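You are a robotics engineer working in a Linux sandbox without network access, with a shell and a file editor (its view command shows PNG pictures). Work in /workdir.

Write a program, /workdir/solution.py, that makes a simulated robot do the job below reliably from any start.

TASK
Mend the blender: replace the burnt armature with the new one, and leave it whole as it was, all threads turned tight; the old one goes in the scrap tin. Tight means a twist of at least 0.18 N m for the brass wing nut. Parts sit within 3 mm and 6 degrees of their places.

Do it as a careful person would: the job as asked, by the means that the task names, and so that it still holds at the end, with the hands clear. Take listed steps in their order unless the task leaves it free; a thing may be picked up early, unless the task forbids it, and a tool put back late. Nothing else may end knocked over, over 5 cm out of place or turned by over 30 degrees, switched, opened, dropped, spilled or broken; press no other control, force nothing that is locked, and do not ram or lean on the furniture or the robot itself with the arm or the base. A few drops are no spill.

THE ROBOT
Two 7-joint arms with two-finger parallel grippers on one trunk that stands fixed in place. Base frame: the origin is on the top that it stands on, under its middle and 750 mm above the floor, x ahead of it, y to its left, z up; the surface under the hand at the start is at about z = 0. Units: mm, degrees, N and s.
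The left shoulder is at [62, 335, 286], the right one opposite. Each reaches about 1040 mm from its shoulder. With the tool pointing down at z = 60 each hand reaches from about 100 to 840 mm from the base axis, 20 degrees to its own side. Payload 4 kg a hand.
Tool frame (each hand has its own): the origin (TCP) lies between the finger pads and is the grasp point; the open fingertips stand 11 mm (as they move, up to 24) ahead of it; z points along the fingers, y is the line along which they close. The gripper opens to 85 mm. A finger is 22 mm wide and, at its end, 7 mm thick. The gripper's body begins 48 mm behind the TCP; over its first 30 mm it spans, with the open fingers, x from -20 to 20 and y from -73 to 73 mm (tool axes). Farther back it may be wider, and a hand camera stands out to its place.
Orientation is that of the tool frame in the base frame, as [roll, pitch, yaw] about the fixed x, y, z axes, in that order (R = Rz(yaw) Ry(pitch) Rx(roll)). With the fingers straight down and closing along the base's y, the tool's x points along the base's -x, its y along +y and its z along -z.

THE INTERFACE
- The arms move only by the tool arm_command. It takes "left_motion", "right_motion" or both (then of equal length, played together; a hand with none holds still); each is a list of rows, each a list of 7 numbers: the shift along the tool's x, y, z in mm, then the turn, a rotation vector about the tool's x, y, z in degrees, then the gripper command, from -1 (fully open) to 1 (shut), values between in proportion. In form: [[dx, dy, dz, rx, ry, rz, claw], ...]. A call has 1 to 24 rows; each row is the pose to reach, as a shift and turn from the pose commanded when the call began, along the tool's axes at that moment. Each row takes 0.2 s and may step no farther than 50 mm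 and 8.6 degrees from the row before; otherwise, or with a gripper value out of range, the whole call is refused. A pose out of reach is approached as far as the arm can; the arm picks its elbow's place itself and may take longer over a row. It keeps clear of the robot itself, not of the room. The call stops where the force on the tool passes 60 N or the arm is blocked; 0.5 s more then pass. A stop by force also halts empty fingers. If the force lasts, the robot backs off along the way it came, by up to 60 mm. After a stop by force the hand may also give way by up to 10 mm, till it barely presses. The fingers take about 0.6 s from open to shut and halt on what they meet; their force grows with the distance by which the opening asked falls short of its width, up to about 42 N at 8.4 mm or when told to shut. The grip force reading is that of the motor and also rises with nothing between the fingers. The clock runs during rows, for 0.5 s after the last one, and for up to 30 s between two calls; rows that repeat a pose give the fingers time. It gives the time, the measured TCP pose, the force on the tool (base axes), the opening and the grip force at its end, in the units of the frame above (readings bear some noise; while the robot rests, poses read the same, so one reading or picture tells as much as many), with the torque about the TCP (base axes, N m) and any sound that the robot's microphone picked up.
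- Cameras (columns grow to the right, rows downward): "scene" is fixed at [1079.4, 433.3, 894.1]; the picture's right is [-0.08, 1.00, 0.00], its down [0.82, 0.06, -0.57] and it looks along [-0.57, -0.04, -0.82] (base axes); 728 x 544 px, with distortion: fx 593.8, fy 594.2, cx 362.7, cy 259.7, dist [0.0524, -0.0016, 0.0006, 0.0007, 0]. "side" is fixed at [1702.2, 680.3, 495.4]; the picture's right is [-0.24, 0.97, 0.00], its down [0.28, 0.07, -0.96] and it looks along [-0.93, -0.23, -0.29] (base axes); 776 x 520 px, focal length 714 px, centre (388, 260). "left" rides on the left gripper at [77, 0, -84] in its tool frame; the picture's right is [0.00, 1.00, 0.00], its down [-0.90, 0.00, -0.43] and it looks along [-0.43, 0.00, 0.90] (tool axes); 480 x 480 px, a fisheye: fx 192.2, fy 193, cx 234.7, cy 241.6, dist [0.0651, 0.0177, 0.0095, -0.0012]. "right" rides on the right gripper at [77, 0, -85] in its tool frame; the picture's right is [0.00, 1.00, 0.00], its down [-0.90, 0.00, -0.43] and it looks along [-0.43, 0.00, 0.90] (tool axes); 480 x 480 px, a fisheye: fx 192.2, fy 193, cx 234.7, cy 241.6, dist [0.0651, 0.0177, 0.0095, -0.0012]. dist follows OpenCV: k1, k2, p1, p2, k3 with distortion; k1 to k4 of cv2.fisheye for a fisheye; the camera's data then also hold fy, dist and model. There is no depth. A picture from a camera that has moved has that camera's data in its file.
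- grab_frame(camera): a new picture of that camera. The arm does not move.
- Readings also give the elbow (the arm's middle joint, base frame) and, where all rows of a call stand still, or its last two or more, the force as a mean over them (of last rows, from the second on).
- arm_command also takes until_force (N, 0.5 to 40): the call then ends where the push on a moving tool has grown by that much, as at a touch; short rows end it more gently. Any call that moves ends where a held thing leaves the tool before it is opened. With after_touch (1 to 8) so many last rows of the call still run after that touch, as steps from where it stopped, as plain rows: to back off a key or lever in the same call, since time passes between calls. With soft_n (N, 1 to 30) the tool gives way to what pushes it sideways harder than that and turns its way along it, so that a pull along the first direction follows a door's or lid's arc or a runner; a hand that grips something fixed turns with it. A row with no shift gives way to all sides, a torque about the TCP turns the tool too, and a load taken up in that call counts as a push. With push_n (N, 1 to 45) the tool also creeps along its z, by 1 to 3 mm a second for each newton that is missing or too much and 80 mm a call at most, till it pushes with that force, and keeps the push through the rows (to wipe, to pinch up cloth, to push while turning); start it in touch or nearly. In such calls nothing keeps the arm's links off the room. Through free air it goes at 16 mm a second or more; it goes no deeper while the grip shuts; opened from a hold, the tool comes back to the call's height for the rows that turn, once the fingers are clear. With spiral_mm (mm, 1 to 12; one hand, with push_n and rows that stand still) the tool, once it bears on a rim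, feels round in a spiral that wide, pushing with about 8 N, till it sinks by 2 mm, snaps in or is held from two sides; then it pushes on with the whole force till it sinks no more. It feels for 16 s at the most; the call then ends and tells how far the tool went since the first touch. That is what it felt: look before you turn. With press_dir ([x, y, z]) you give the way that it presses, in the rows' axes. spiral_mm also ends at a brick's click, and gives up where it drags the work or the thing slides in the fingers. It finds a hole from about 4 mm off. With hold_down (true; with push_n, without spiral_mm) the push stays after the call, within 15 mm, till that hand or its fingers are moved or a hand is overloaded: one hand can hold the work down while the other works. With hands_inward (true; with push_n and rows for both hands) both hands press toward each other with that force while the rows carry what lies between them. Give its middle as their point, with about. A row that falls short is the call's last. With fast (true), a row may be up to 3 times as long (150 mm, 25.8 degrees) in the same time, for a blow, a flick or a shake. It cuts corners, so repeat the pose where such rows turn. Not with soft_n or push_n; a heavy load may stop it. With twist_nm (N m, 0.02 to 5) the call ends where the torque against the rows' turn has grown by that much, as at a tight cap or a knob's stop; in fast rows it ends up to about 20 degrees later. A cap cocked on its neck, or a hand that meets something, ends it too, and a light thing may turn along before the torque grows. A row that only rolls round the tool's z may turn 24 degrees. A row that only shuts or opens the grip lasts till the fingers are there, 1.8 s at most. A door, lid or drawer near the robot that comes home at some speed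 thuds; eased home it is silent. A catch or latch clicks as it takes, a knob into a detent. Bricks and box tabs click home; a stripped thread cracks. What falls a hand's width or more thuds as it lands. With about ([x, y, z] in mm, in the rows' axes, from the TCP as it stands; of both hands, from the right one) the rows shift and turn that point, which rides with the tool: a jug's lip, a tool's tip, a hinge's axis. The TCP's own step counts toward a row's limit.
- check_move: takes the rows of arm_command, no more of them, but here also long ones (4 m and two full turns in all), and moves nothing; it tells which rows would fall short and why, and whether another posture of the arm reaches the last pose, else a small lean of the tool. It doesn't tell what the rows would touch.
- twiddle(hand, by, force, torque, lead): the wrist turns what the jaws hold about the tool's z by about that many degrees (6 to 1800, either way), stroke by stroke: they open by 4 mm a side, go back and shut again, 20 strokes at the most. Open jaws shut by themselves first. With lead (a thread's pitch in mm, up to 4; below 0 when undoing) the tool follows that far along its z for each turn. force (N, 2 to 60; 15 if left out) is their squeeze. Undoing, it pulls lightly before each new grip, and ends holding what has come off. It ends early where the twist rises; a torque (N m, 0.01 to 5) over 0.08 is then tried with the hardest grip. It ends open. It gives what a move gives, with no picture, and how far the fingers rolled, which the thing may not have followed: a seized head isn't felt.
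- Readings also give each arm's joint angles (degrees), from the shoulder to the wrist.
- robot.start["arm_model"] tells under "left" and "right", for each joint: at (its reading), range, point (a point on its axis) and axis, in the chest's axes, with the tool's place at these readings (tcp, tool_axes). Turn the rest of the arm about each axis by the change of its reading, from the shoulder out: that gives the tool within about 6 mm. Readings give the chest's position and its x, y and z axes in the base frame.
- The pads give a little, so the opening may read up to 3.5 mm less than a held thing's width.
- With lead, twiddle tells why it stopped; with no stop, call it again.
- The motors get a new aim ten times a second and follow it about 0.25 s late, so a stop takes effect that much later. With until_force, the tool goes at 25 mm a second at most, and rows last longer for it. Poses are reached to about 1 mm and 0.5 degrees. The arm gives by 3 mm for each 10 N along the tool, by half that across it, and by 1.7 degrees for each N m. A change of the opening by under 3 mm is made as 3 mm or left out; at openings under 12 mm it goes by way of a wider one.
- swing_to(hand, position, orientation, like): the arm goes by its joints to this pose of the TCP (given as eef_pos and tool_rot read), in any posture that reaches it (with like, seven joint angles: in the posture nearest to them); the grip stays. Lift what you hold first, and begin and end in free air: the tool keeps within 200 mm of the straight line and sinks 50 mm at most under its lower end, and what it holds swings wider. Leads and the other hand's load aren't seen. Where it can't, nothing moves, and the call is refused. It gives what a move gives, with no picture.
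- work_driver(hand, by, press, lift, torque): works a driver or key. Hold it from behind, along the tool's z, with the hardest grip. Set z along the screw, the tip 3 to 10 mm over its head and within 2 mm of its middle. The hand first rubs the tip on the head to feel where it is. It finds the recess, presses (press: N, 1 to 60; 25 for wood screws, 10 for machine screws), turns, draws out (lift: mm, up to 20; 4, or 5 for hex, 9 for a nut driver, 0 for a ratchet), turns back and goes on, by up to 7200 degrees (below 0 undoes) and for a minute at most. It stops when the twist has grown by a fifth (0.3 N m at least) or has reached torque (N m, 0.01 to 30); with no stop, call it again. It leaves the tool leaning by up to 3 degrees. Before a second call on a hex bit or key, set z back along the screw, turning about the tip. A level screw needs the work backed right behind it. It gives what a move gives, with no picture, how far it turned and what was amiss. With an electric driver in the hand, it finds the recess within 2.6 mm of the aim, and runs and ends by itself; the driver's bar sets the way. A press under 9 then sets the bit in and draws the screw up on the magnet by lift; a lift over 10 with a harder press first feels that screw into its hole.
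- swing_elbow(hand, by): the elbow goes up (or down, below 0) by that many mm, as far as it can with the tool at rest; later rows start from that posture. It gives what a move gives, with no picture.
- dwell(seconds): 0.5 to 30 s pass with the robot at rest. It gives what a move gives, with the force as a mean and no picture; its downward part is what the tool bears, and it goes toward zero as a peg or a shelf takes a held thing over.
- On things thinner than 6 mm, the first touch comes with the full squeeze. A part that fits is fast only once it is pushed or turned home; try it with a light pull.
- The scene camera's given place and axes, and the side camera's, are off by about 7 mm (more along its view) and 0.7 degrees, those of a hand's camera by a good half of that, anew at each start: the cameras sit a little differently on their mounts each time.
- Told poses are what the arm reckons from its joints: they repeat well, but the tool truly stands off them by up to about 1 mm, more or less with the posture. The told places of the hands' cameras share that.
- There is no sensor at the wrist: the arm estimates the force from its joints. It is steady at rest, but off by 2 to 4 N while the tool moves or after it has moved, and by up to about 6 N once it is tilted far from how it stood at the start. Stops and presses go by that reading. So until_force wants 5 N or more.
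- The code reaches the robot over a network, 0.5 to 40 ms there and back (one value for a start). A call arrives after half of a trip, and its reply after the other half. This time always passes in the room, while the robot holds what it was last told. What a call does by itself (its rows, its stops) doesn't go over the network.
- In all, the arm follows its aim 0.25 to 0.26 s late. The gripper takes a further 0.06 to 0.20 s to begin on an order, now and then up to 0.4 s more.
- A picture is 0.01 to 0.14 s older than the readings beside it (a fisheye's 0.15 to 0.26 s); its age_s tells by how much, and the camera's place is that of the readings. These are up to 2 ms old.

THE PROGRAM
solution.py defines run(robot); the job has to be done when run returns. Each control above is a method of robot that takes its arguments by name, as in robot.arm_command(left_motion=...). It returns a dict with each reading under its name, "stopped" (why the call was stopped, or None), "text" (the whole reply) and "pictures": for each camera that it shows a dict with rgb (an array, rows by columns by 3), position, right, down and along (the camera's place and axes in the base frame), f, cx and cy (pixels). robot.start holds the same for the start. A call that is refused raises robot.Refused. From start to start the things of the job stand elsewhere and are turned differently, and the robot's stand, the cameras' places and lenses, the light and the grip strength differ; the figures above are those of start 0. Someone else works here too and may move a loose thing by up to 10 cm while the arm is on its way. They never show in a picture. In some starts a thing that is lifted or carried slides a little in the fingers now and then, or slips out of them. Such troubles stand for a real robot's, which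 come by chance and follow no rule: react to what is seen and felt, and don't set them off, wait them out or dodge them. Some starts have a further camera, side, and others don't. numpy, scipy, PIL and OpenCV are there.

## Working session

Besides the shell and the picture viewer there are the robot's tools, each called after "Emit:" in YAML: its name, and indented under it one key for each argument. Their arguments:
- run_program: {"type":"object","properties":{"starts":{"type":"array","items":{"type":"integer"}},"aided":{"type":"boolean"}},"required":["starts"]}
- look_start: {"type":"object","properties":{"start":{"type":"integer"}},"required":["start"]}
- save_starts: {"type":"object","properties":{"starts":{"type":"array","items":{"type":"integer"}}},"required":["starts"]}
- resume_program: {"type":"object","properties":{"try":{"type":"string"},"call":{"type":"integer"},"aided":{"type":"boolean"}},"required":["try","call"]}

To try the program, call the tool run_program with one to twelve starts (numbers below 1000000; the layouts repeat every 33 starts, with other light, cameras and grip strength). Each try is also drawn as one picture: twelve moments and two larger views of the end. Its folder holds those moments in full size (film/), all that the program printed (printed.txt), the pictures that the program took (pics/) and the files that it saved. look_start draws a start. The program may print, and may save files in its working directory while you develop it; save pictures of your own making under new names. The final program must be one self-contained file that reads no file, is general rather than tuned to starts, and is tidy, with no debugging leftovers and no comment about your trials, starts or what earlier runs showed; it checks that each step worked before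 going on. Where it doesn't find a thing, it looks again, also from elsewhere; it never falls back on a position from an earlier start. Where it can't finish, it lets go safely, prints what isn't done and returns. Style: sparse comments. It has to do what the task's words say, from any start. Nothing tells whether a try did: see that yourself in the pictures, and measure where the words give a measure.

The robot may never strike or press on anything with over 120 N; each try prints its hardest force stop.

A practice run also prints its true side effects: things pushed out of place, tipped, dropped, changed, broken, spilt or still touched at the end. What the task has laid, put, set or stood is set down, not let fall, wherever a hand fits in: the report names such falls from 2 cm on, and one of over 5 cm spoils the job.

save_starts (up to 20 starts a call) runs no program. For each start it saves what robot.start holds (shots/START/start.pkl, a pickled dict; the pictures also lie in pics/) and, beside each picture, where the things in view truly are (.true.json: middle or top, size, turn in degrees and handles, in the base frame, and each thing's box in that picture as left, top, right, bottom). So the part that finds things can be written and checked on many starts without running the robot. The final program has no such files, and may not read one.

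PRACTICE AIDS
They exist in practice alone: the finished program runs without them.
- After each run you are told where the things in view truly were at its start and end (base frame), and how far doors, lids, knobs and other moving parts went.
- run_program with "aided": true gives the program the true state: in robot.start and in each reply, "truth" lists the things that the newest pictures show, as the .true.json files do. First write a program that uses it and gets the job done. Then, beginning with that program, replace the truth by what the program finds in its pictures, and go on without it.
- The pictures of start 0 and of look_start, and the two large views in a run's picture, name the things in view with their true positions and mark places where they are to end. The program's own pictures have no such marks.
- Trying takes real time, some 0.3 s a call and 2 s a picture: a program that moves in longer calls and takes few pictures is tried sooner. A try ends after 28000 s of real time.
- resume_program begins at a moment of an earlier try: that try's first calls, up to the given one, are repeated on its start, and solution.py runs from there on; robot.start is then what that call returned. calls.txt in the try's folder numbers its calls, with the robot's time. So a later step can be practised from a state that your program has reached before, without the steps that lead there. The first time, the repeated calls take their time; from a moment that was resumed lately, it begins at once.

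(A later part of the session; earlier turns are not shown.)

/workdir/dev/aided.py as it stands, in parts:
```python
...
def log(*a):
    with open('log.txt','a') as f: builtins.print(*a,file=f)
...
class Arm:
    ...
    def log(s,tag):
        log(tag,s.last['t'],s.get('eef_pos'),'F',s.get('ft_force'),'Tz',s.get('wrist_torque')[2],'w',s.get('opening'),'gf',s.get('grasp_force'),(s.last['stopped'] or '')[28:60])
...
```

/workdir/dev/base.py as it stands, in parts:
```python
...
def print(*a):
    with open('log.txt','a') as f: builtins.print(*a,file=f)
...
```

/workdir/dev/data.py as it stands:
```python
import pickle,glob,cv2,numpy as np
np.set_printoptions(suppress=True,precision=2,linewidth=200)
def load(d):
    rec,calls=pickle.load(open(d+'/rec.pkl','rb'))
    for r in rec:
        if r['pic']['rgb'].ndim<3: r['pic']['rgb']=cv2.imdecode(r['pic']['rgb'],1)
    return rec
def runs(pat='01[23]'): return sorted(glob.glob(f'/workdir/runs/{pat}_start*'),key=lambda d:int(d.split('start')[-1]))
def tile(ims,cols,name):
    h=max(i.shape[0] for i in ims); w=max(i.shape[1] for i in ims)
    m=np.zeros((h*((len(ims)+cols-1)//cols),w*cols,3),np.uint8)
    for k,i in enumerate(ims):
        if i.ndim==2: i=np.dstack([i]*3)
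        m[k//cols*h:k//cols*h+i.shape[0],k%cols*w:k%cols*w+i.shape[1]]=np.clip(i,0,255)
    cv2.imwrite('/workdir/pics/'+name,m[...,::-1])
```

View /workdir/pics/a.png

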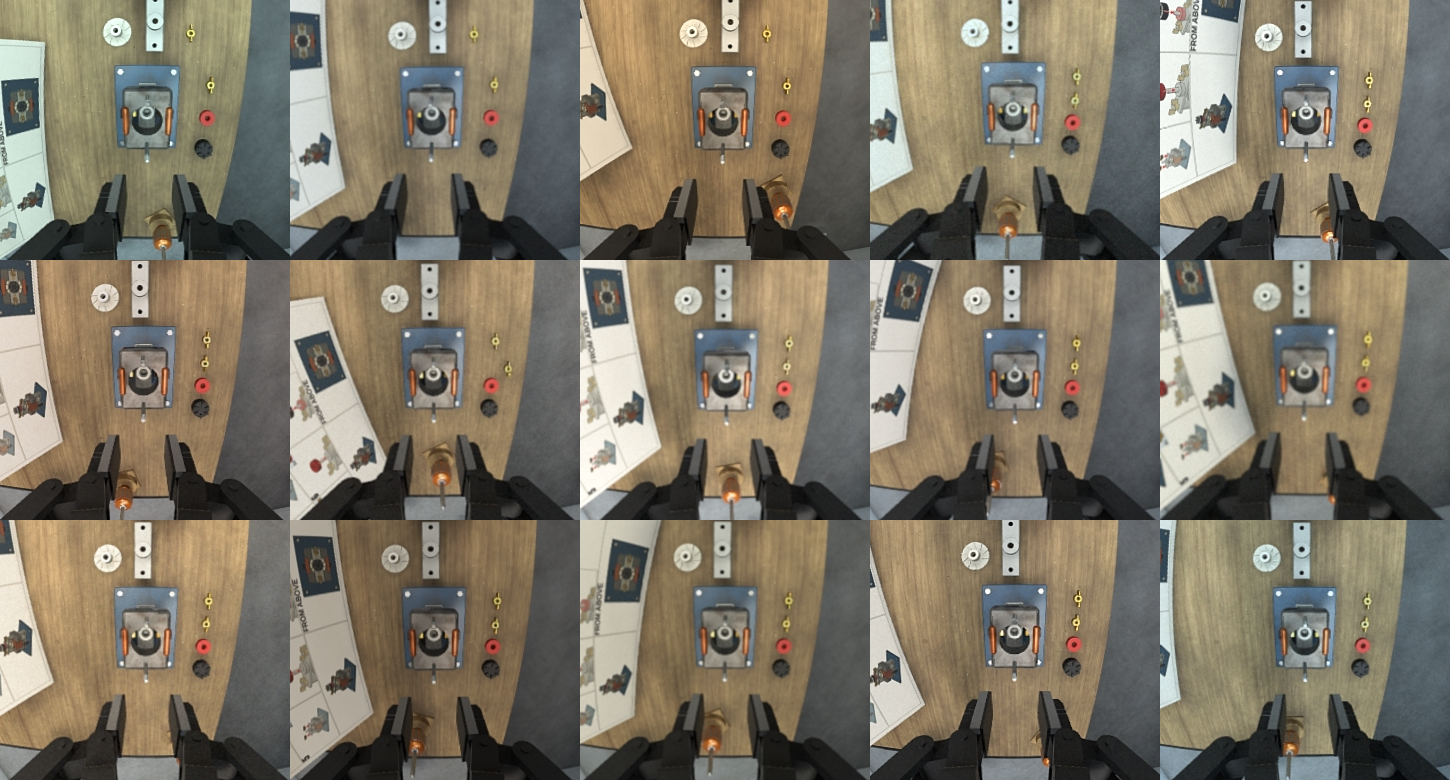

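```bash
cd /workdir
cd dev; python3 -c "
from data import *
ims=[];f1=[]
for d in [runs()[k] for k in (1,3,8,9,11)]:
    R=load(d)
    row=[x['pic']['rgb'][205:295,195:285] for x in R if x['tag'] in('near nut','near fan','near slinger','near coupler','near new')]
    row=[row[i] for i in (1,2,3,4,5,6)]
    for k,i in enumerate(row):
        ims.append(cv2.resize(i,None,fx=2.2,fy=2.2,interpolation=cv2.INTER_CUBIC))
        if k in(2,3):
            L=np.log(cv2.GaussianBlur(i.astype(np.float32),(0,0),.6)+8); y=L[...,1]-L[...,2]; y-=np.median(y)
            ims.append(cv2.resize(60+y*300,None,fx=2.2,fy=2.2))
tile(ims,8,'a.png')
from scipy.spatial.transform import Rotation as Rot
for d in runs():
    rec,calls=pickle.load(open(d+'/rec.pkl','rb')); prev=None
    for c in calls:
        h=c['held']
        if not h: prev=None; continue
        p=np.array(c['left_eef_pos']); R=Rot.from_euler('xyz',c['left_tool_rot'],degrees=True).as_matrix()
        ts=[t for t in c['truth'] if h in t['name']]
        if not ts: continue
        t=min(ts,key=lambda t:np.linalg.norm(t['centre']-p)); v=R.T@(t['centre']-p)
        if prev is None: prev=v
        if np.abs(v-prev).max()>1.4 and not(h=='coupler' and c['t']>300): print(d[-7:],h,c['t'],v-prev); prev=v
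"
```

```text
_start1 burnt 353.0 [-1.46 -0.58 -0.17]
_start2 burnt 342.1 [-2.97 -0.27  1.42]
_start4 burnt 337.1 [-1.5  -0.35  0.17]
start12 burnt 357.7 [-0.    1.55 -0.76]
```

View /workdir/pics/a.png

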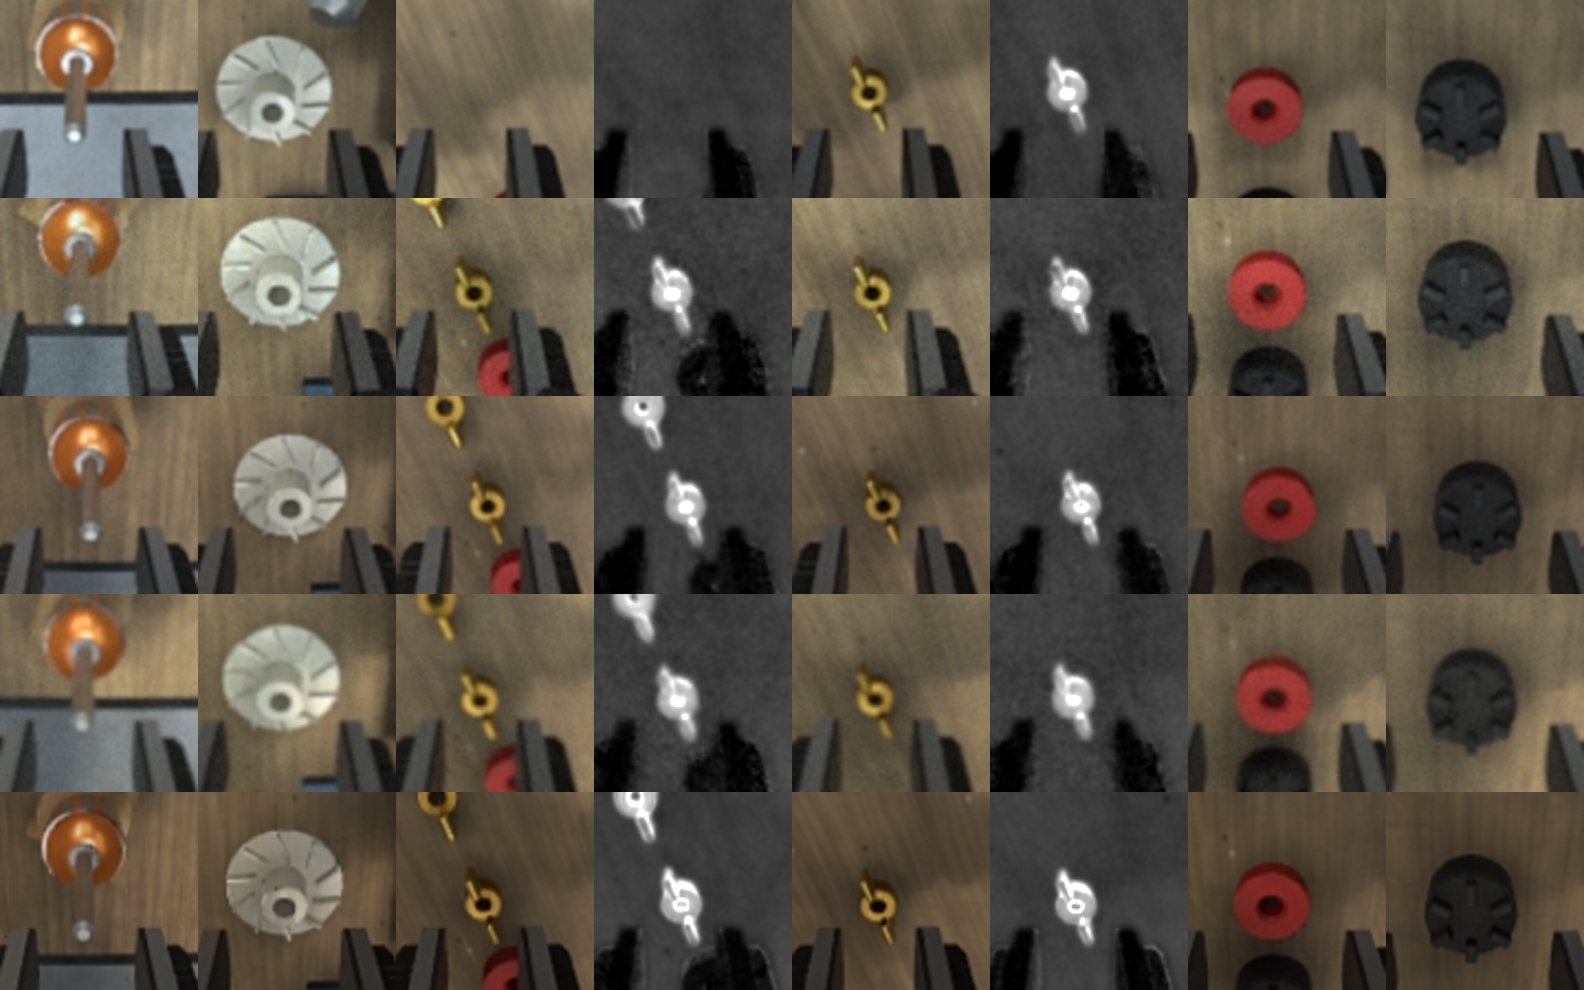

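```bash
cd /workdir/dev; cat > t1.py <<'EOF'
from data import *
from scipy.spatial.transform import Rotation as Rot
from scipy.optimize import least_squares
from scipy import ndimage as ndi
Z=np.array([0,0,1.])
def rz(a): return Rot.from_euler('z',a,degrees=True).as_matrix()
def proj(pic,P,m):
    R=np.c_[pic['right'],pic['down'],pic['along']]
    q=((P-pic['position'])@R-m[:3])@Rot.from_rotvec(m[3:6],degrees=True).as_matrix()
    r=np.hypot(q[...,0],q[...,1])+1e-9; t=np.arctan2(r,q[...,2]); k=pic['dist']
    s=t*(1+k[0]*t**2+k[1]*t**4+k[2]*t**6+k[3]*t**8)/r
    return np.stack([pic['cx']+pic['f']*s*q[...,0],pic['cy']+pic['fy']*s*q[...,1]],-1)
def samp(im,uv): return cv2.remap(im,uv[...,0].astype('f4'),uv[...,1].astype('f4'),cv2.INTER_CUBIC)
M=np.array([595,494,0.]);R0=rz(45)
obs=[];ims=[];recs=[]
for d in runs():
    R=load(d); R=[x for x in R if x['tag'] in('survey','cal')]; recs.append(R); o=[]
    for i,x in enumerate(R):
        c=R0.T@(x['pic']['position']-M)
        for su in(-1,1):
            for sv in(-1,1):
                b=np.array([65*su,45*sv,8.]); h=b+(c-b)*(84-8)/(c[2]-8)
                if abs(h[0])<48 and abs(h[1])<38.5: continue
                g=np.arange(-72,73)*.25; G=np.stack([*np.meshgrid(g,g),np.zeros((145,145))],-1)
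                uv=proj(x['pic'],M+(b+G)@R0.T,np.zeros(6)); p=samp(x['pic']['rgb'].astype('f4'),uv)
                rr=np.hypot(*np.meshgrid(g[38:-38],g[38:-38])); T=np.clip((5-rr)/2+.5,0,1).astype('f4'); W=(rr<8.5).astype('f4')
                s=cv2.matchTemplate(p[...,0],T,cv2.TM_CCOEFF_NORMED,mask=W); j,k=np.unravel_index(s.argmax(),s.shape)
                o.append((i,su,sv,*uv[j+34,k+34],s.max()))
                if len(obs)<6: ims.append(p[::2,::2])
    obs.append(np.array(o)); print(len(o),np.sort(obs[-1][:,5])[:3])
tile(ims,len(obs[0]),'a.png')
def res(x,g,R,o):
    return np.concatenate([proj(R[int(i)]['pic'],np.r_[x[6:8],0]+rz(x[8])@np.array([g[0]*su,g[1]*sv,g[2]]),x)-[u,v] for i,su,sv,u,v,s in o if s>.75]+[x[:3]*.04,x[3:6]*.3])
n=len(obs)
from scipy.linalg import block_diag
x0=np.r_[np.tile([0,0,0,0,0,0,595,494,45.],n),65,45,8]
f=lambda x:np.concatenate([res(x[9*k:9*k+9],x[-3:],recs[k],obs[k]) for k in range(n)])
S=block_diag(*[np.ones((len(res(x0[:9],x0[-3:],recs[k],obs[k])),9)) for k in range(n)]); S=np.c_[S,np.ones((len(S),3))]
r=least_squares(f,x0,jac_sparsity=S,x_scale='jac',xtol=1e-12,tr_options={'atol':1e-12,'btol':1e-12})
print(r.x[-3:],r.fun.std()); print(r.x[:-3].reshape(-1,9))
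# finger edges
tip=lambda w:11+np.sqrt(55**2-(35.465-(85-w)/2)**2)-42.04
for k in range(n):
    m=r.x[9*k:9*k+6]; out=[]
    for x in recs[k]:
        p,Rt=x['pose']; im=x['pic']['rgb'].astype('f4').mean(2); e=[]
        t=np.arange(-16,17)*.25
        for s in(-1,1):
            for P in (np.array([[[11+a,s*b,11] for a in t] for b in (44.5,45.5,46.5,47.5)]),np.array([[[b,s*(42.5-a),11] for a in t] for b in (-6,-2,2,6)])):
                v=samp(im,proj(x['pic'],p+P@Rt.T,m)).mean(0); gr=ndi.gaussian_filter1d(v,2,order=1,mode='nearest'); w=np.maximum(gr-gr.max()/2,0)
                e.append((w*t).sum()/w.sum())
        out.append(e)
    print(np.median(out,0),np.std(out,0))
EOF
time python3 t1.py
```

```text
18 [0.88 0.91 0.94]
18 [0.79 0.82 0.88]
18 [0.63 0.81 0.86]
18 [0.84 0.86 0.9 ]
18 [0.9  0.9  0.91]
18 [0.85 0.9  0.91]
18 [0.75 0.8  0.82]
18 [0.76 0.79 0.81]
18 [0.77 0.8  0.86]
18 [0.77 0.78 0.81]
18 [0.8  0.87 0.9 ]
18 [0.84 0.84 0.86]
18 [0.81 0.82 0.89]
18 [0.92 0.92 0.93]
18 [0.79 0.83 0.86]
[63.91 43.96 12.55] 0.17641663935902685
[[ -2.59   0.81   5.05   0.18  -0.22  -0.06 594.58 494.8   44.78]
 [  3.16   0.06  -1.75   0.01   0.36   0.17 594.77 494.09  45.43]
 [  3.32  -3.05   3.18  -0.21   0.06  -0.08 594.91 494.17  45.01]
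 [  3.18   6.33   2.94  -0.27   0.11  -0.08 595.4  494.35  45.11]
 [ -0.32   1.34   1.03   0.22  -0.3   -0.14 594.75 494.3   45.24]
 [  1.73  -0.3    1.64   0.06   0.17   0.05 594.36 494.17  45.08]
 [ -0.43  -1.87  -4.25  -0.18   0.54   0.28 594.71 493.71  45.14]
 [ -2.45  -3.65  -3.59  -0.1   -0.11   0.07 594.36 494.24  44.83]
 [ -0.73   0.34  -5.1    0.34   0.24   0.17 594.66 494.21  44.53]
 [  1.75  -0.19  -1.92  -0.62  -0.16  -0.16 594.52 494.79  45.02]
 [ -0.44  -1.13  -2.05  -0.28  -0.08  -0.02 595.82 493.81  44.55]
 [ -0.5   -2.13   0.77  -0.28   0.3    0.25 594.21 494.37  45.12]
 [ -0.41   1.52  -0.32   0.09  -0.18   0.04 594.14 494.22  44.62]
 [  0.41   2.15   4.35   0.04  -0.01  -0.15 596.44 495.21  45.18]
 [ -1.25  -0.6   -3.11  -0.22   0.21   0.17 594.54 495.06  44.85]]
[-2.71 -0.08 -3.2  -0.14] [0.15 0.08 0.12 0.1 ]
[-3.17 -0.62 -2.6  -0.13] [0.13 0.22 0.31 0.1 ]
[-3.22 -0.03 -3.   -0.46] [0.09 0.54 0.18 0.21]
[-2.58 -0.26 -2.48 -0.45] [0.27 0.22 0.29 0.22]
[-3.11 -0.1  -2.9  -0.12] [0.62 0.18 0.15 0.77]
[-2.99  0.15 -2.58 -0.64] [0.3  0.13 0.27 0.66]
[-2.37  0.25 -2.55 -0.68] [0.42 0.22 0.28 0.4 ]
[-2.79 -0.07 -3.14 -0.42] [0.75 0.15 0.12 1.04]
[-2.99  0.48 -3.42 -0.55] [0.82 0.11 0.06 0.55]
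[-3.16 -0.27 -3.07 -1.09] [0.35 0.14 0.07 0.26]
[-2.74  0.81 -2.99 -1.34] [0.26 0.21 0.16 1.24]
[-3.26 -0.42 -3.13 -0.13] [0.22 0.23 0.27 0.88]
[-3.59 -0.92 -1.97 -0.81] [0.06 0.14 2.11 1.  ]
[-2.83  0.42 -2.1  -0.85] [0.26 0.19 0.25 1.08]
[-3.03  0.77 -3.16 -1.11] [0.17 0.17 0.12 0.93]
real	0m10.721s
user	0m10.278s
sys	0m0.393s
```

```bash
cd /workdir && ls dev runs && wc -l dev/*.py
```

```text
dev:
aided.py
base.py
data.py
e1.py
e2.py
ev.py
mont.py
t1.py

runs:
003_start0
004_start0
005_start0
006_start0
007_start0
008_start0
009_start0
010_start0
011_start0
012_start0
012_start1
012_start2
013_start10
013_start11
013_start12
013_start13
013_start14
013_start3
013_start4
013_start5
013_start6
013_start7
013_start8
013_start9
  192 dev/aided.py
  110 dev/base.py
   15 dev/data.py
   22 dev/e1.py
   17 dev/e2.py
   11 dev/ev.py
   13 dev/mont.py
   53 dev/t1.py
  433 total
```

```bash
cd /workdir && cat dev/aided.py
```

```text
import numpy as np, cv2, pickle, builtins
from scipy.spatial.transform import Rotation as Rot
np.set_printoptions(suppress=True,precision=1,linewidth=200)
def log(*a):
    with open('log.txt','a') as f: builtins.print(*a,file=f)
Z=np.array([0,0,1.])
def pol(a): return np.array([np.cos(np.radians(a)),np.sin(np.radians(a)),0])
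def down(yaw,lean=(0,0,0)): return Rot.from_rotvec(lean,degrees=True).as_matrix()@Rot.from_euler('z',yaw,degrees=True).as_matrix()@np.diag([-1.,1,-1])
def claw(w): return float(np.clip(1-2*w/85.,-1,1))
M=np.array([595,494,0.]); U=pol(45); V=pol(135)
def P(u,v,z): return M+U*u+V*v+Z*z
NAMES=('armature','fan','bracket','slinger','coupler','nut','block','tin','leaflet')
class Lost(Exception): pass
class Arm:
    def __init__(s,robot):
        s.r=robot; s.last=robot.start; s.p,s.R=s.meas(); s.yaw=0; s.lean=np.zeros(3); s.w=85; s.rec=[]; s.held=None; s.prev={}; s.calls=[]
    def get(s,k): return np.array(s.last['left_'+k],float)
    def meas(s): return s.get('eef_pos'), Rot.from_euler('xyz',s.get('tool_rot'),degrees=True).as_matrix()
    def log(s,tag):
        log(tag,s.last['t'],s.get('eef_pos'),'F',s.get('ft_force'),'Tz',s.get('wrist_torque')[2],'w',s.get('opening'),'gf',s.get('grasp_force'),(s.last['stopped'] or '')[28:60])
    def seg(s,cur,p=None,yaw=None,w=None,lean=None,step=25,astep=8,hold=0):
        p0,y0,l0,w0=cur
        p=p0 if p is None else np.array(p,float); yaw=y0 if yaw is None else yaw; lean=l0 if lean is None else np.array(lean,float); w=w0 if w is None else w
        n=max(1,int(np.ceil(max(np.linalg.norm(p-p0)/step,(abs(yaw-y0)+np.linalg.norm(lean-l0))/astep)-1e-6)))
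        o=[(p0+(p-p0)*k/n,y0+(yaw-y0)*k/n,l0+(lean-l0)*k/n,w) for k in range(1,n+1)]
        return o+[o[-1]]*hold
    def path(s,segs,**kw):
        o=[(s.p,s.yaw,s.lean,s.w)]
        for g in segs: o+=s.seg(o[-1],**g)
        o=o[1:]
        for i in range(0,len(o),24):
            ch=o[i:i+24]
            rows=[[*map(float,s.R.T@(p-s.p)),*map(float,Rot.from_matrix(s.R.T@down(y,l)).as_rotvec(degrees=True)),claw(w)] for p,y,l,w in ch]
            s.last=s.r.arm_command(left_motion=rows,**kw)
            p0=s.p; y0=s.yaw
            s.p,s.yaw,s.lean,s.w=ch[-1]; s.R=down(s.yaw,s.lean)
            st=s.last['stopped']
            s.calls.append({k:v for k,v in s.last.items() if k!='pictures'}|{'cmd':s.p,'yaw':s.yaw,'held':s.held})
            ex=[x for x in s.last['text'].split('\n') if not x.startswith(('t:','left_','right_','chest','left joints','stops so')) and 'as was asked' not in x and 'amount asked' not in x]
            if ex: log('  !!',s.last['t'],ex)
            if st:
                m,Rm=s.meas()
                if 'line' in st:
                    d=(s.p-p0); d/=np.linalg.norm(d)+1e-9; s.p=p0+d*(d@(m-p0))
                else:
                    s.p,s.R=m,Rm
                    y=s.get('tool_rot')[2]+180; mid=(y0+s.yaw)/2; s.yaw=(y-mid+180)%360-180+mid
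            if s.held and s.get('opening')<2.5 or (st and 'left the' in st): 
                raise Lost()
            if st: return st
    def move(s,p=None,yaw=None,w=None,lean=None,step=25,astep=8,hold=0,**kw):
        return s.path([dict(p=p,yaw=yaw,w=w,lean=lean,step=step,astep=astep,hold=hold)],**kw)
    def shot(s,tag,cam='left'):
        r=s.r.grab_frame(camera=cam); s.truth=r['truth']
        pic=dict(r['pictures'][cam]); pic['rgb']=cv2.imencode('.png',pic['rgb'])[1]
        s.rec.append(dict(tag=tag,pic=pic,truth=r['truth'],pose=s.meas(),w=s.get('opening'),q=s.get('joint angles'),t=s.last['t']))
    def find(s,name,near):
        c=[t for t in s.truth if name in t['name']]
        if not c:
            s.shot('extra','scene'); c=[t for t in s.truth if name in t['name']]
        if not c: return None
        return min(c,key=lambda t:np.linalg.norm(np.array(t['centre'])-near))
    def inhand(s,tag):
        s.shot(tag+' '+s.held); t=s.find(s.held,s.p); p,R=s.meas()
        if t: log('   hand',tag,s.held,s.last['t'],R.T@(np.array(t['centre'])-p),'tilt',t['tilt'],'yaw',round((t['yaw']-s.yaw+90)%180-90))
        return t
    def sync(s):
        s.last=s.r.swing_to(hand='left',position=[float(x) for x in s.p],orientation=[float(x) for x in Rot.from_matrix(down(s.yaw)).as_euler('xyz',degrees=True)],like=[float(x) for x in s.get('joint angles')]); s.R=down(s.yaw)
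PARTS={'coupler':(143,26.5,48),'slinger':(132.7,25.5,42),'bracket':(84,56,42),'fan':(96,34,34),'nut':(124,26.5,22)}
def park(a,name,c,yaw=-135):
    _,zg,w=PARTS[name]
    a.move(a.p*[1,1,0]+Z*(166+zg),step=6,hold=2); a.inhand('lifted')
    a.move(c+Z*a.p[2],yaw)
    a.move(c+Z*(zg+10),hold=2); a.inhand('low')
    a.move(c+Z*(zg-3),step=2,until_force=8); a.log('park '+name)
    a.held=None; a.path([dict(w=w),dict(p=c+Z*(zg+35),step=12,hold=2)]); a.shot('parked '+name)
    a.move(c+Z*200)
def lost(a,name):
    a.held=None; a.log('LOST '+name); a.move(hold=8); a.shot('lost '+name); a.shot('lost '+name,'scene'); log('   ->',a.find(name,a.p))
    a.move(w=40); a.move(a.p*[1,1,0]+Z*260,lean=np.zeros(3)); a.move(P(0,0,260),-135,hold=2); a.shot('lostview '+name)
    t=a.find(name,a.p); log('   ->',t)
def pick(a,name,c):
    _,zg,w=PARTS[name]
    a.move(c+Z*200,-135,w=w); a.move(c+Z*(zg+70),hold=2); a.shot('seek '+name)
    t=a.find(name,c)
    if t is None or t['tilt']>10 or np.linalg.norm((t['centre']-c)[:2])>4: log('MOVED',name,c,t)
    if t is None or t['tilt']>10 or abs(t['foot_top_z'][0])>2: return False
    c=np.array(t['centre'])*[1,1,0]
    if abs((c-M)@V)<100 and abs((c-M)@U)<95: return False
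    yaw=-135
    if name=='nut': yaw=(t['yaw']-22+225)%180-225
    if name=='bracket': yaw=(t['yaw']+225)%180-225
    a.move(c+Z*(zg+35),yaw,hold=2); a.shot('near '+name)
    t=a.find(name,c)
    if t is None: return False
    if np.linalg.norm((t['centre']-c)[:2])>2:
        log('MOVED late',name,c,t); a.move(a.p*[1,1,0]+Z*200,-135,hold=2); a.shot('moved '+name)
        c=np.array(t['centre'])*[1,1,0]
        if np.linalg.norm(c[:2]-[60,330])>690: return False
        return pick(a,name,c)
    a.path([dict(p=c+Z*zg,step=8,hold=1),dict(w=0)]); a.log('grip '+name); a.held=name; a.inhand('gripped')
    a.move(c+Z*(zg+20),hold=2); a.inhand('raised')
    a.move(c+Z*(166+zg)); return True
def job(a):
    for t in a.r.start['truth']:
        if t['name']=='new armature': N0=np.array(t['centre'])
    a.move(a.p*[1,1,0]+Z*max(a.p[2],340)); a.move(P(0,0,340),-45,hold=2); log(a.get('joint angles'))
    a.last=a.r.swing_elbow(hand='left',by=200); log(a.get('joint angles'),a.get('eef_pos'),a.last['text'][-150:]); a.sync(); a.move(hold=1); a.shot('survey')
    for y in (-135,-225): a.move(yaw=y,astep=22.5,hold=2); a.shot('survey')
    a.move(P(0,0,190),-305,hold=2); a.shot('cal'); log(a.get('joint angles'))
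    for y in (-225,-135,-45): a.move(yaw=y,astep=22.5,hold=2); a.shot('cal'); log(a.get('joint angles'))
    slots={'coupler':P(-75,-110,0),'slinger':P(-30,-110,0),34:P(12,-110,0),-34:P(54,-110,0),'bracket':P(130,5,0),'fan':P(125,65,0)}
    def off(name):
        z0,zg,w=PARTS[name]
        a.move(P(0,0,200),-135,w=w); a.sync(); a.move(hold=1); a.shot('before '+name)
        a.path([dict(p=P(0,0,z0+zg),step=10,hold=1),dict(w=0)]); a.log('grip '+name); a.held=name; a.inhand('gripped')
        if name=='coupler':
            for k in range(3): a.move(a.p+Z*5,step=2); a.log('pull')
        park(a,name,slots[name])
    def nutoff(u):
        a.move(P(u,0,200),-135,w=22); a.sync(); a.move(P(u,0,175),hold=2); a.shot('before nut')
        for k in range(16):
            z=150.5+.5*k
            a.path([dict(w=22),dict(p=P(u,0,z+17),step=9,hold=1),dict(yaw=-292.5,astep=22.5,hold=1),dict(p=P(u,0,z),step=9,hold=1),dict(w=0)])
            z0=a.get('eef_pos')[2]
            a.move(P(u,0,z+(4 if k>10 else .5)),-112.5,astep=20,hold=1)
            if k in(0,11): a.log('undo')
            if a.get('eef_pos')[2]-z0>2.2: break
        a.log('free %d'%k); a.held='nut'; a.inhand('gripped'); park(a,'nut',slots[u],-112.5)
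    def on(name):
        z0,zg,w=PARTS[name]
        if not pick(a,name,slots[name]): a.move(a.p*[1,1,0]+Z*200); return
        a.move(P(0,0,166+zg),-135,hold=2); a.inhand('over')
        for k in range(3):
            a.move(P(0,0,z0+zg-4),step=4,until_force=9); a.log('on '+name)
            if a.get('eef_pos')[2]<z0+zg+2 or name=='coupler': break
            a.move(a.p-Z*3,step=1.5)
        if name=='coupler':
            for k in range(12):
                a.move(a.p-Z*4,step=1); a.log('press')
                if a.get('ft_force')[2]>42: break
            a.move(a.get('eef_pos'))
        a.inhand('on'); a.held=None
        a.path([dict(w=w),dict(p=P(0,0,200),step=12,hold=2)]); a.shot('after '+name); log('   =',a.find(name,M)); a.sync()
    def nuton(u):
        if not pick(a,'nut',slots[u]): a.move(a.p*[1,1,0]+Z*200); return
        a.move(P(u,0,a.p[2]),-112.5); a.move(P(u,0,170),hold=2); a.inhand('over')
        a.move(P(u,0,153),step=2,until_force=8); a.log('on nut')
        if a.get('eef_pos')[2]>158: a.move(P(u,0,154),step=1.5); a.log('on nut 2')
        a.inhand('on'); a.held=None
        if a.get('eef_pos')[2]>160: a.held='nut'; park(a,'nut',slots[u],-112.5); return
        for k in range(14):
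            z=156.5-.5*k
            if k: a.path([dict(w=22),dict(p=P(u,0,z+17),step=9,hold=1),dict(yaw=-112.5,astep=22.5,hold=1),dict(p=P(u,0,z),step=9,hold=1),dict(w=0)])
            else: a.move(P(u,0,a.get('eef_pos')[2]-3))
            st=a.move(a.p-Z*.5,-292.5,astep=15 if k<12 else 3,twist_nm=.6 if k<12 else .45)
            if st or k in(0,11): a.log('screw %d %.0f'%(k,a.yaw))
            if st and k>=11: break
            if st: a.move(P(u,0,z-.5),-292.5,astep=8,twist_nm=.6)
        for k in range(3): a.move(yaw=a.yaw-3,astep=1.5); a.log('tight %.0f'%a.yaw)
        a.path([dict(w=22),dict(p=P(u,0,200),step=9,hold=1)]); a.shot('after nut'); log('   =',a.find('nut',P(u,0,130))); a.sync()
    def old():
        a.move(P(0,0,200),-135,w=30); a.sync(); a.move(hold=1); a.shot('before burnt')
        a.path([dict(p=P(0,0,145),step=10,hold=1),dict(w=0)]); a.held='burnt'; a.inhand('gripped')
        a.move(P(0,0,270),step=10,hold=2); a.inhand('lifted')
        T=np.array([771,657,4.])+pol(0)*14; lean=np.cross(Z,pol(180))*32; ax=-down(-135,lean)[:,2]
        a.move(T+ax*123+Z*140-U*70,lean=lean,step=20,astep=4)
        a.move(T+ax*123+Z*85-pol(180)*10,step=20,hold=2); a.inhand('tin')
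        a.move(T+ax*123+Z*10-pol(180)*5,step=8); a.move(a.p-Z*16,step=2,until_force=8); a.log('tin'); a.held=None
        a.path([dict(w=14),dict(w=30,hold=2),dict(p=a.p+ax*60,step=10,hold=2)]); a.shot('tinned'); log('   =',a.find('burnt',M))
        a.move(P(0,0,260),lean=np.zeros(3),hold=2); a.shot('empty')
    def new():
        N=N0*[1,1,0]
        a.move(N+Z*260,-135,w=30,hold=2); a.shot('seek new'); t=a.find('new',N)
        if np.linalg.norm(t['centre']-N0)>2: log('MOVED',N0,t)
        N=np.array(t['centre'])*[1,1,0]
        a.move(N+Z*180,-225,hold=2); a.shot('near new'); a.move(yaw=-135,astep=22.5,hold=2); a.shot('near new'); t=a.find('new',N)
        if np.linalg.norm(t['centre'][:2]-N[:2])>2: log('MOVED',N,t); N=np.array(t['centre'])*[1,1,0]; a.move(N+Z*180)
        a.path([dict(p=N+Z*133,step=8,hold=1),dict(w=0)]); a.held='new'; a.inhand('gripped')
        a.move(N+Z*160,step=4,hold=2); a.inhand('raised'); a.move(N+Z*270); a.move(P(0,0,270)); a.move(P(0,0,215),step=12,hold=2); a.inhand('over')
        a.move(P(0,0,140),step=4,until_force=10); a.log('in'); a.held=None
        a.path([dict(w=30),dict(p=P(0,0,200),step=12,hold=2)]); a.shot('after new'); log('   =',a.find('new',M)); a.sync()
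    for f,arg in [(off,'coupler'),(off,'slinger'),(nutoff,34),(nutoff,-34),(off,'bracket'),(off,'fan'),(old,None),(new,None),(on,'fan'),(on,'bracket'),(nuton,34),(nuton,-34),(on,'slinger'),(on,'coupler')]:
        t=[t for t in a.last['truth'] if 'frame' in t['name']]
        if t and np.linalg.norm(t[0]['centre'][:2]-M[:2])>1.2: log('MOVED frame',t); M[:2]=t[0]['centre'][:2]
        try: f(*([] if arg is None else [arg]))
        except Lost: lost(a,a.held or 'nut')
    a.move(P(0,0,280),hold=2); a.shot('end')
def run(robot):
    a=Arm(robot)
    try: job(a)
    finally: pickle.dump((a.rec,a.calls),open('rec.pkl','wb'))
```

```bash
cd /workdir && cat dev/data.py dev/t1.py dev/mont.py dev/ev.py
```

```text
import pickle,glob,cv2,numpy as np
np.set_printoptions(suppress=True,precision=2,linewidth=200)
def load(d):
    rec,calls=pickle.load(open(d+'/rec.pkl','rb'))
    for r in rec:
        if r['pic']['rgb'].ndim<3: r['pic']['rgb']=cv2.imdecode(r['pic']['rgb'],1)
    return rec
def runs(pat='01[23]'): return sorted(glob.glob(f'/workdir/runs/{pat}_start*'),key=lambda d:int(d.split('start')[-1]))
def tile(ims,cols,name):
    h=max(i.shape[0] for i in ims); w=max(i.shape[1] for i in ims)
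    m=np.zeros((h*((len(ims)+cols-1)//cols),w*cols,3),np.uint8)
    for k,i in enumerate(ims):
        if i.ndim==2: i=np.dstack([i]*3)
        m[k//cols*h:k//cols*h+i.shape[0],k%cols*w:k%cols*w+i.shape[1]]=np.clip(i,0,255)
    cv2.imwrite('/workdir/pics/'+name,m[...,::-1])
from data import *
from scipy.spatial.transform import Rotation as Rot
from scipy.optimize import least_squares
from scipy import ndimage as ndi
Z=np.array([0,0,1.])
def rz(a): return Rot.from_euler('z',a,degrees=True).as_matrix()
def proj(pic,P,m):
    R=np.c_[pic['right'],pic['down'],pic['along']]
    q=((P-pic['position'])@R-m[:3])@Rot.from_rotvec(m[3:6],degrees=True).as_matrix()
    r=np.hypot(q[...,0],q[...,1])+1e-9; t=np.arctan2(r,q[...,2]); k=pic['dist']
    s=t*(1+k[0]*t**2+k[1]*t**4+k[2]*t**6+k[3]*t**8)/r
    return np.stack([pic['cx']+pic['f']*s*q[...,0],pic['cy']+pic['fy']*s*q[...,1]],-1)
def samp(im,uv): return cv2.remap(im,uv[...,0].astype('f4'),uv[...,1].astype('f4'),cv2.INTER_CUBIC)
M=np.array([595,494,0.]);R0=rz(45)
obs=[];ims=[];recs=[]
for d in runs():
    R=load(d); R=[x for x in R if x['tag'] in('survey','cal')]; recs.append(R); o=[]
    for i,x in enumerate(R):
        c=R0.T@(x['pic']['position']-M)
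        for su in(-1,1):
            for sv in(-1,1):
                b=np.array([65*su,45*sv,8.]); h=b+(c-b)*(84-8)/(c[2]-8)
                if abs(h[0])<48 and abs(h[1])<38.5: continue
                g=np.arange(-72,73)*.25; G=np.stack([*np.meshgrid(g,g),np.zeros((145,145))],-1)
                uv=proj(x['pic'],M+(b+G)@R0.T,np.zeros(6)); p=samp(x['pic']['rgb'].astype('f4'),uv)
                rr=np.hypot(*np.meshgrid(g[38:-38],g[38:-38])); T=np.clip((5-rr)/2+.5,0,1).astype('f4'); W=(rr<8.5).astype('f4')
                s=cv2.matchTemplate(p[...,0],T,cv2.TM_CCOEFF_NORMED,mask=W); j,k=np.unravel_index(s.argmax(),s.shape)
                o.append((i,su,sv,*uv[j+34,k+34],s.max()))
                if len(obs)<6: ims.append(p[::2,::2])
    obs.append(np.array(o)); print(len(o),np.sort(obs[-1][:,5])[:3])
tile(ims,len(obs[0]),'a.png')
def res(x,g,R,o):
    return np.concatenate([proj(R[int(i)]['pic'],np.r_[x[6:8],0]+rz(x[8])@np.array([g[0]*su,g[1]*sv,g[2]]),x)-[u,v] for i,su,sv,u,v,s in o if s>.75]+[x[:3]*.04,x[3:6]*.3])
n=len(obs)
from scipy.linalg import block_diag
x0=np.r_[np.tile([0,0,0,0,0,0,595,494,45.],n),65,45,8]
f=lambda x:np.concatenate([res(x[9*k:9*k+9],x[-3:],recs[k],obs[k]) for k in range(n)])
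S=block_diag(*[np.ones((len(res(x0[:9],x0[-3:],recs[k],obs[k])),9)) for k in range(n)]); S=np.c_[S,np.ones((len(S),3))]
r=least_squares(f,x0,jac_sparsity=S,x_scale='jac',xtol=1e-12,tr_options={'atol':1e-12,'btol':1e-12})
print(r.x[-3:],r.fun.std()); print(r.x[:-3].reshape(-1,9))
# finger edges
tip=lambda w:11+np.sqrt(55**2-(35.465-(85-w)/2)**2)-42.04
for k in range(n):
    m=r.x[9*k:9*k+6]; out=[]
    for x in recs[k]:
        p,Rt=x['pose']; im=x['pic']['rgb'].astype('f4').mean(2); e=[]
        t=np.arange(-16,17)*.25
        for s in(-1,1):
            for P in (np.array([[[11+a,s*b,11] for a in t] for b in (44.5,45.5,46.5,47.5)]),np.array([[[b,s*(42.5-a),11] for a in t] for b in (-6,-2,2,6)])):
                v=samp(im,proj(x['pic'],p+P@Rt.T,m)).mean(0); gr=ndi.gaussian_filter1d(v,2,order=1,mode='nearest'); w=np.maximum(gr-gr.max()/2,0)
                e.append((w*t).sum()/w.sum())
        out.append(e)
    print(np.median(out,0),np.std(out,0))
import sys
from PIL import Image
# usage: mont.py out cols scale [crop=l,t,r,b] files...
out,cols,sc=sys.argv[1],int(sys.argv[2]),float(sys.argv[3]); fs=sys.argv[4:]
crop=None
if fs[0].startswith('crop='): crop=tuple(map(int,fs[0][5:].split(','))); fs=fs[1:]
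ims=[Image.open(f).convert('RGB') for f in fs]
if crop: ims=[i.crop(crop) for i in ims]
ims=[i.resize((int(i.width*sc),int(i.height*sc)),Image.LANCZOS) for i in ims]
w=max(i.width for i in ims);h=max(i.height for i in ims)
m=Image.new('RGB',(w*cols,h*((len(ims)+cols-1)//cols)))
for k,i in enumerate(ims): m.paste(i,(k%cols*w,k//cols*h))
m.save(out)
import sys,re,numpy as np
for d in sys.argv[1:]:
    print('==',d); prev=None
    for l in open(d+'/log.txt'):
        l=re.sub(r"'size.*'yaw'",'yaw',l.rstrip())
        m=re.match(r'\s+hand (\w+) (\w+) ([\d.]+) \[(.*)\] tilt (\d+) yaw (-?\d+)',l)
        if m:
            v=np.r_[np.array(m[4].split(),float),int(m[5]),int(m[6])]
            if m[1]!='gripped' and prev is not None and (np.abs(v-prev)>[1.5,1.5,1.5,1,3]).any(): print('  slide',m[2],m[1],m[3],prev,'->',v)
            prev=v
        elif re.search('!!|LOST|MOVED|->',l): print(l[:170])
```

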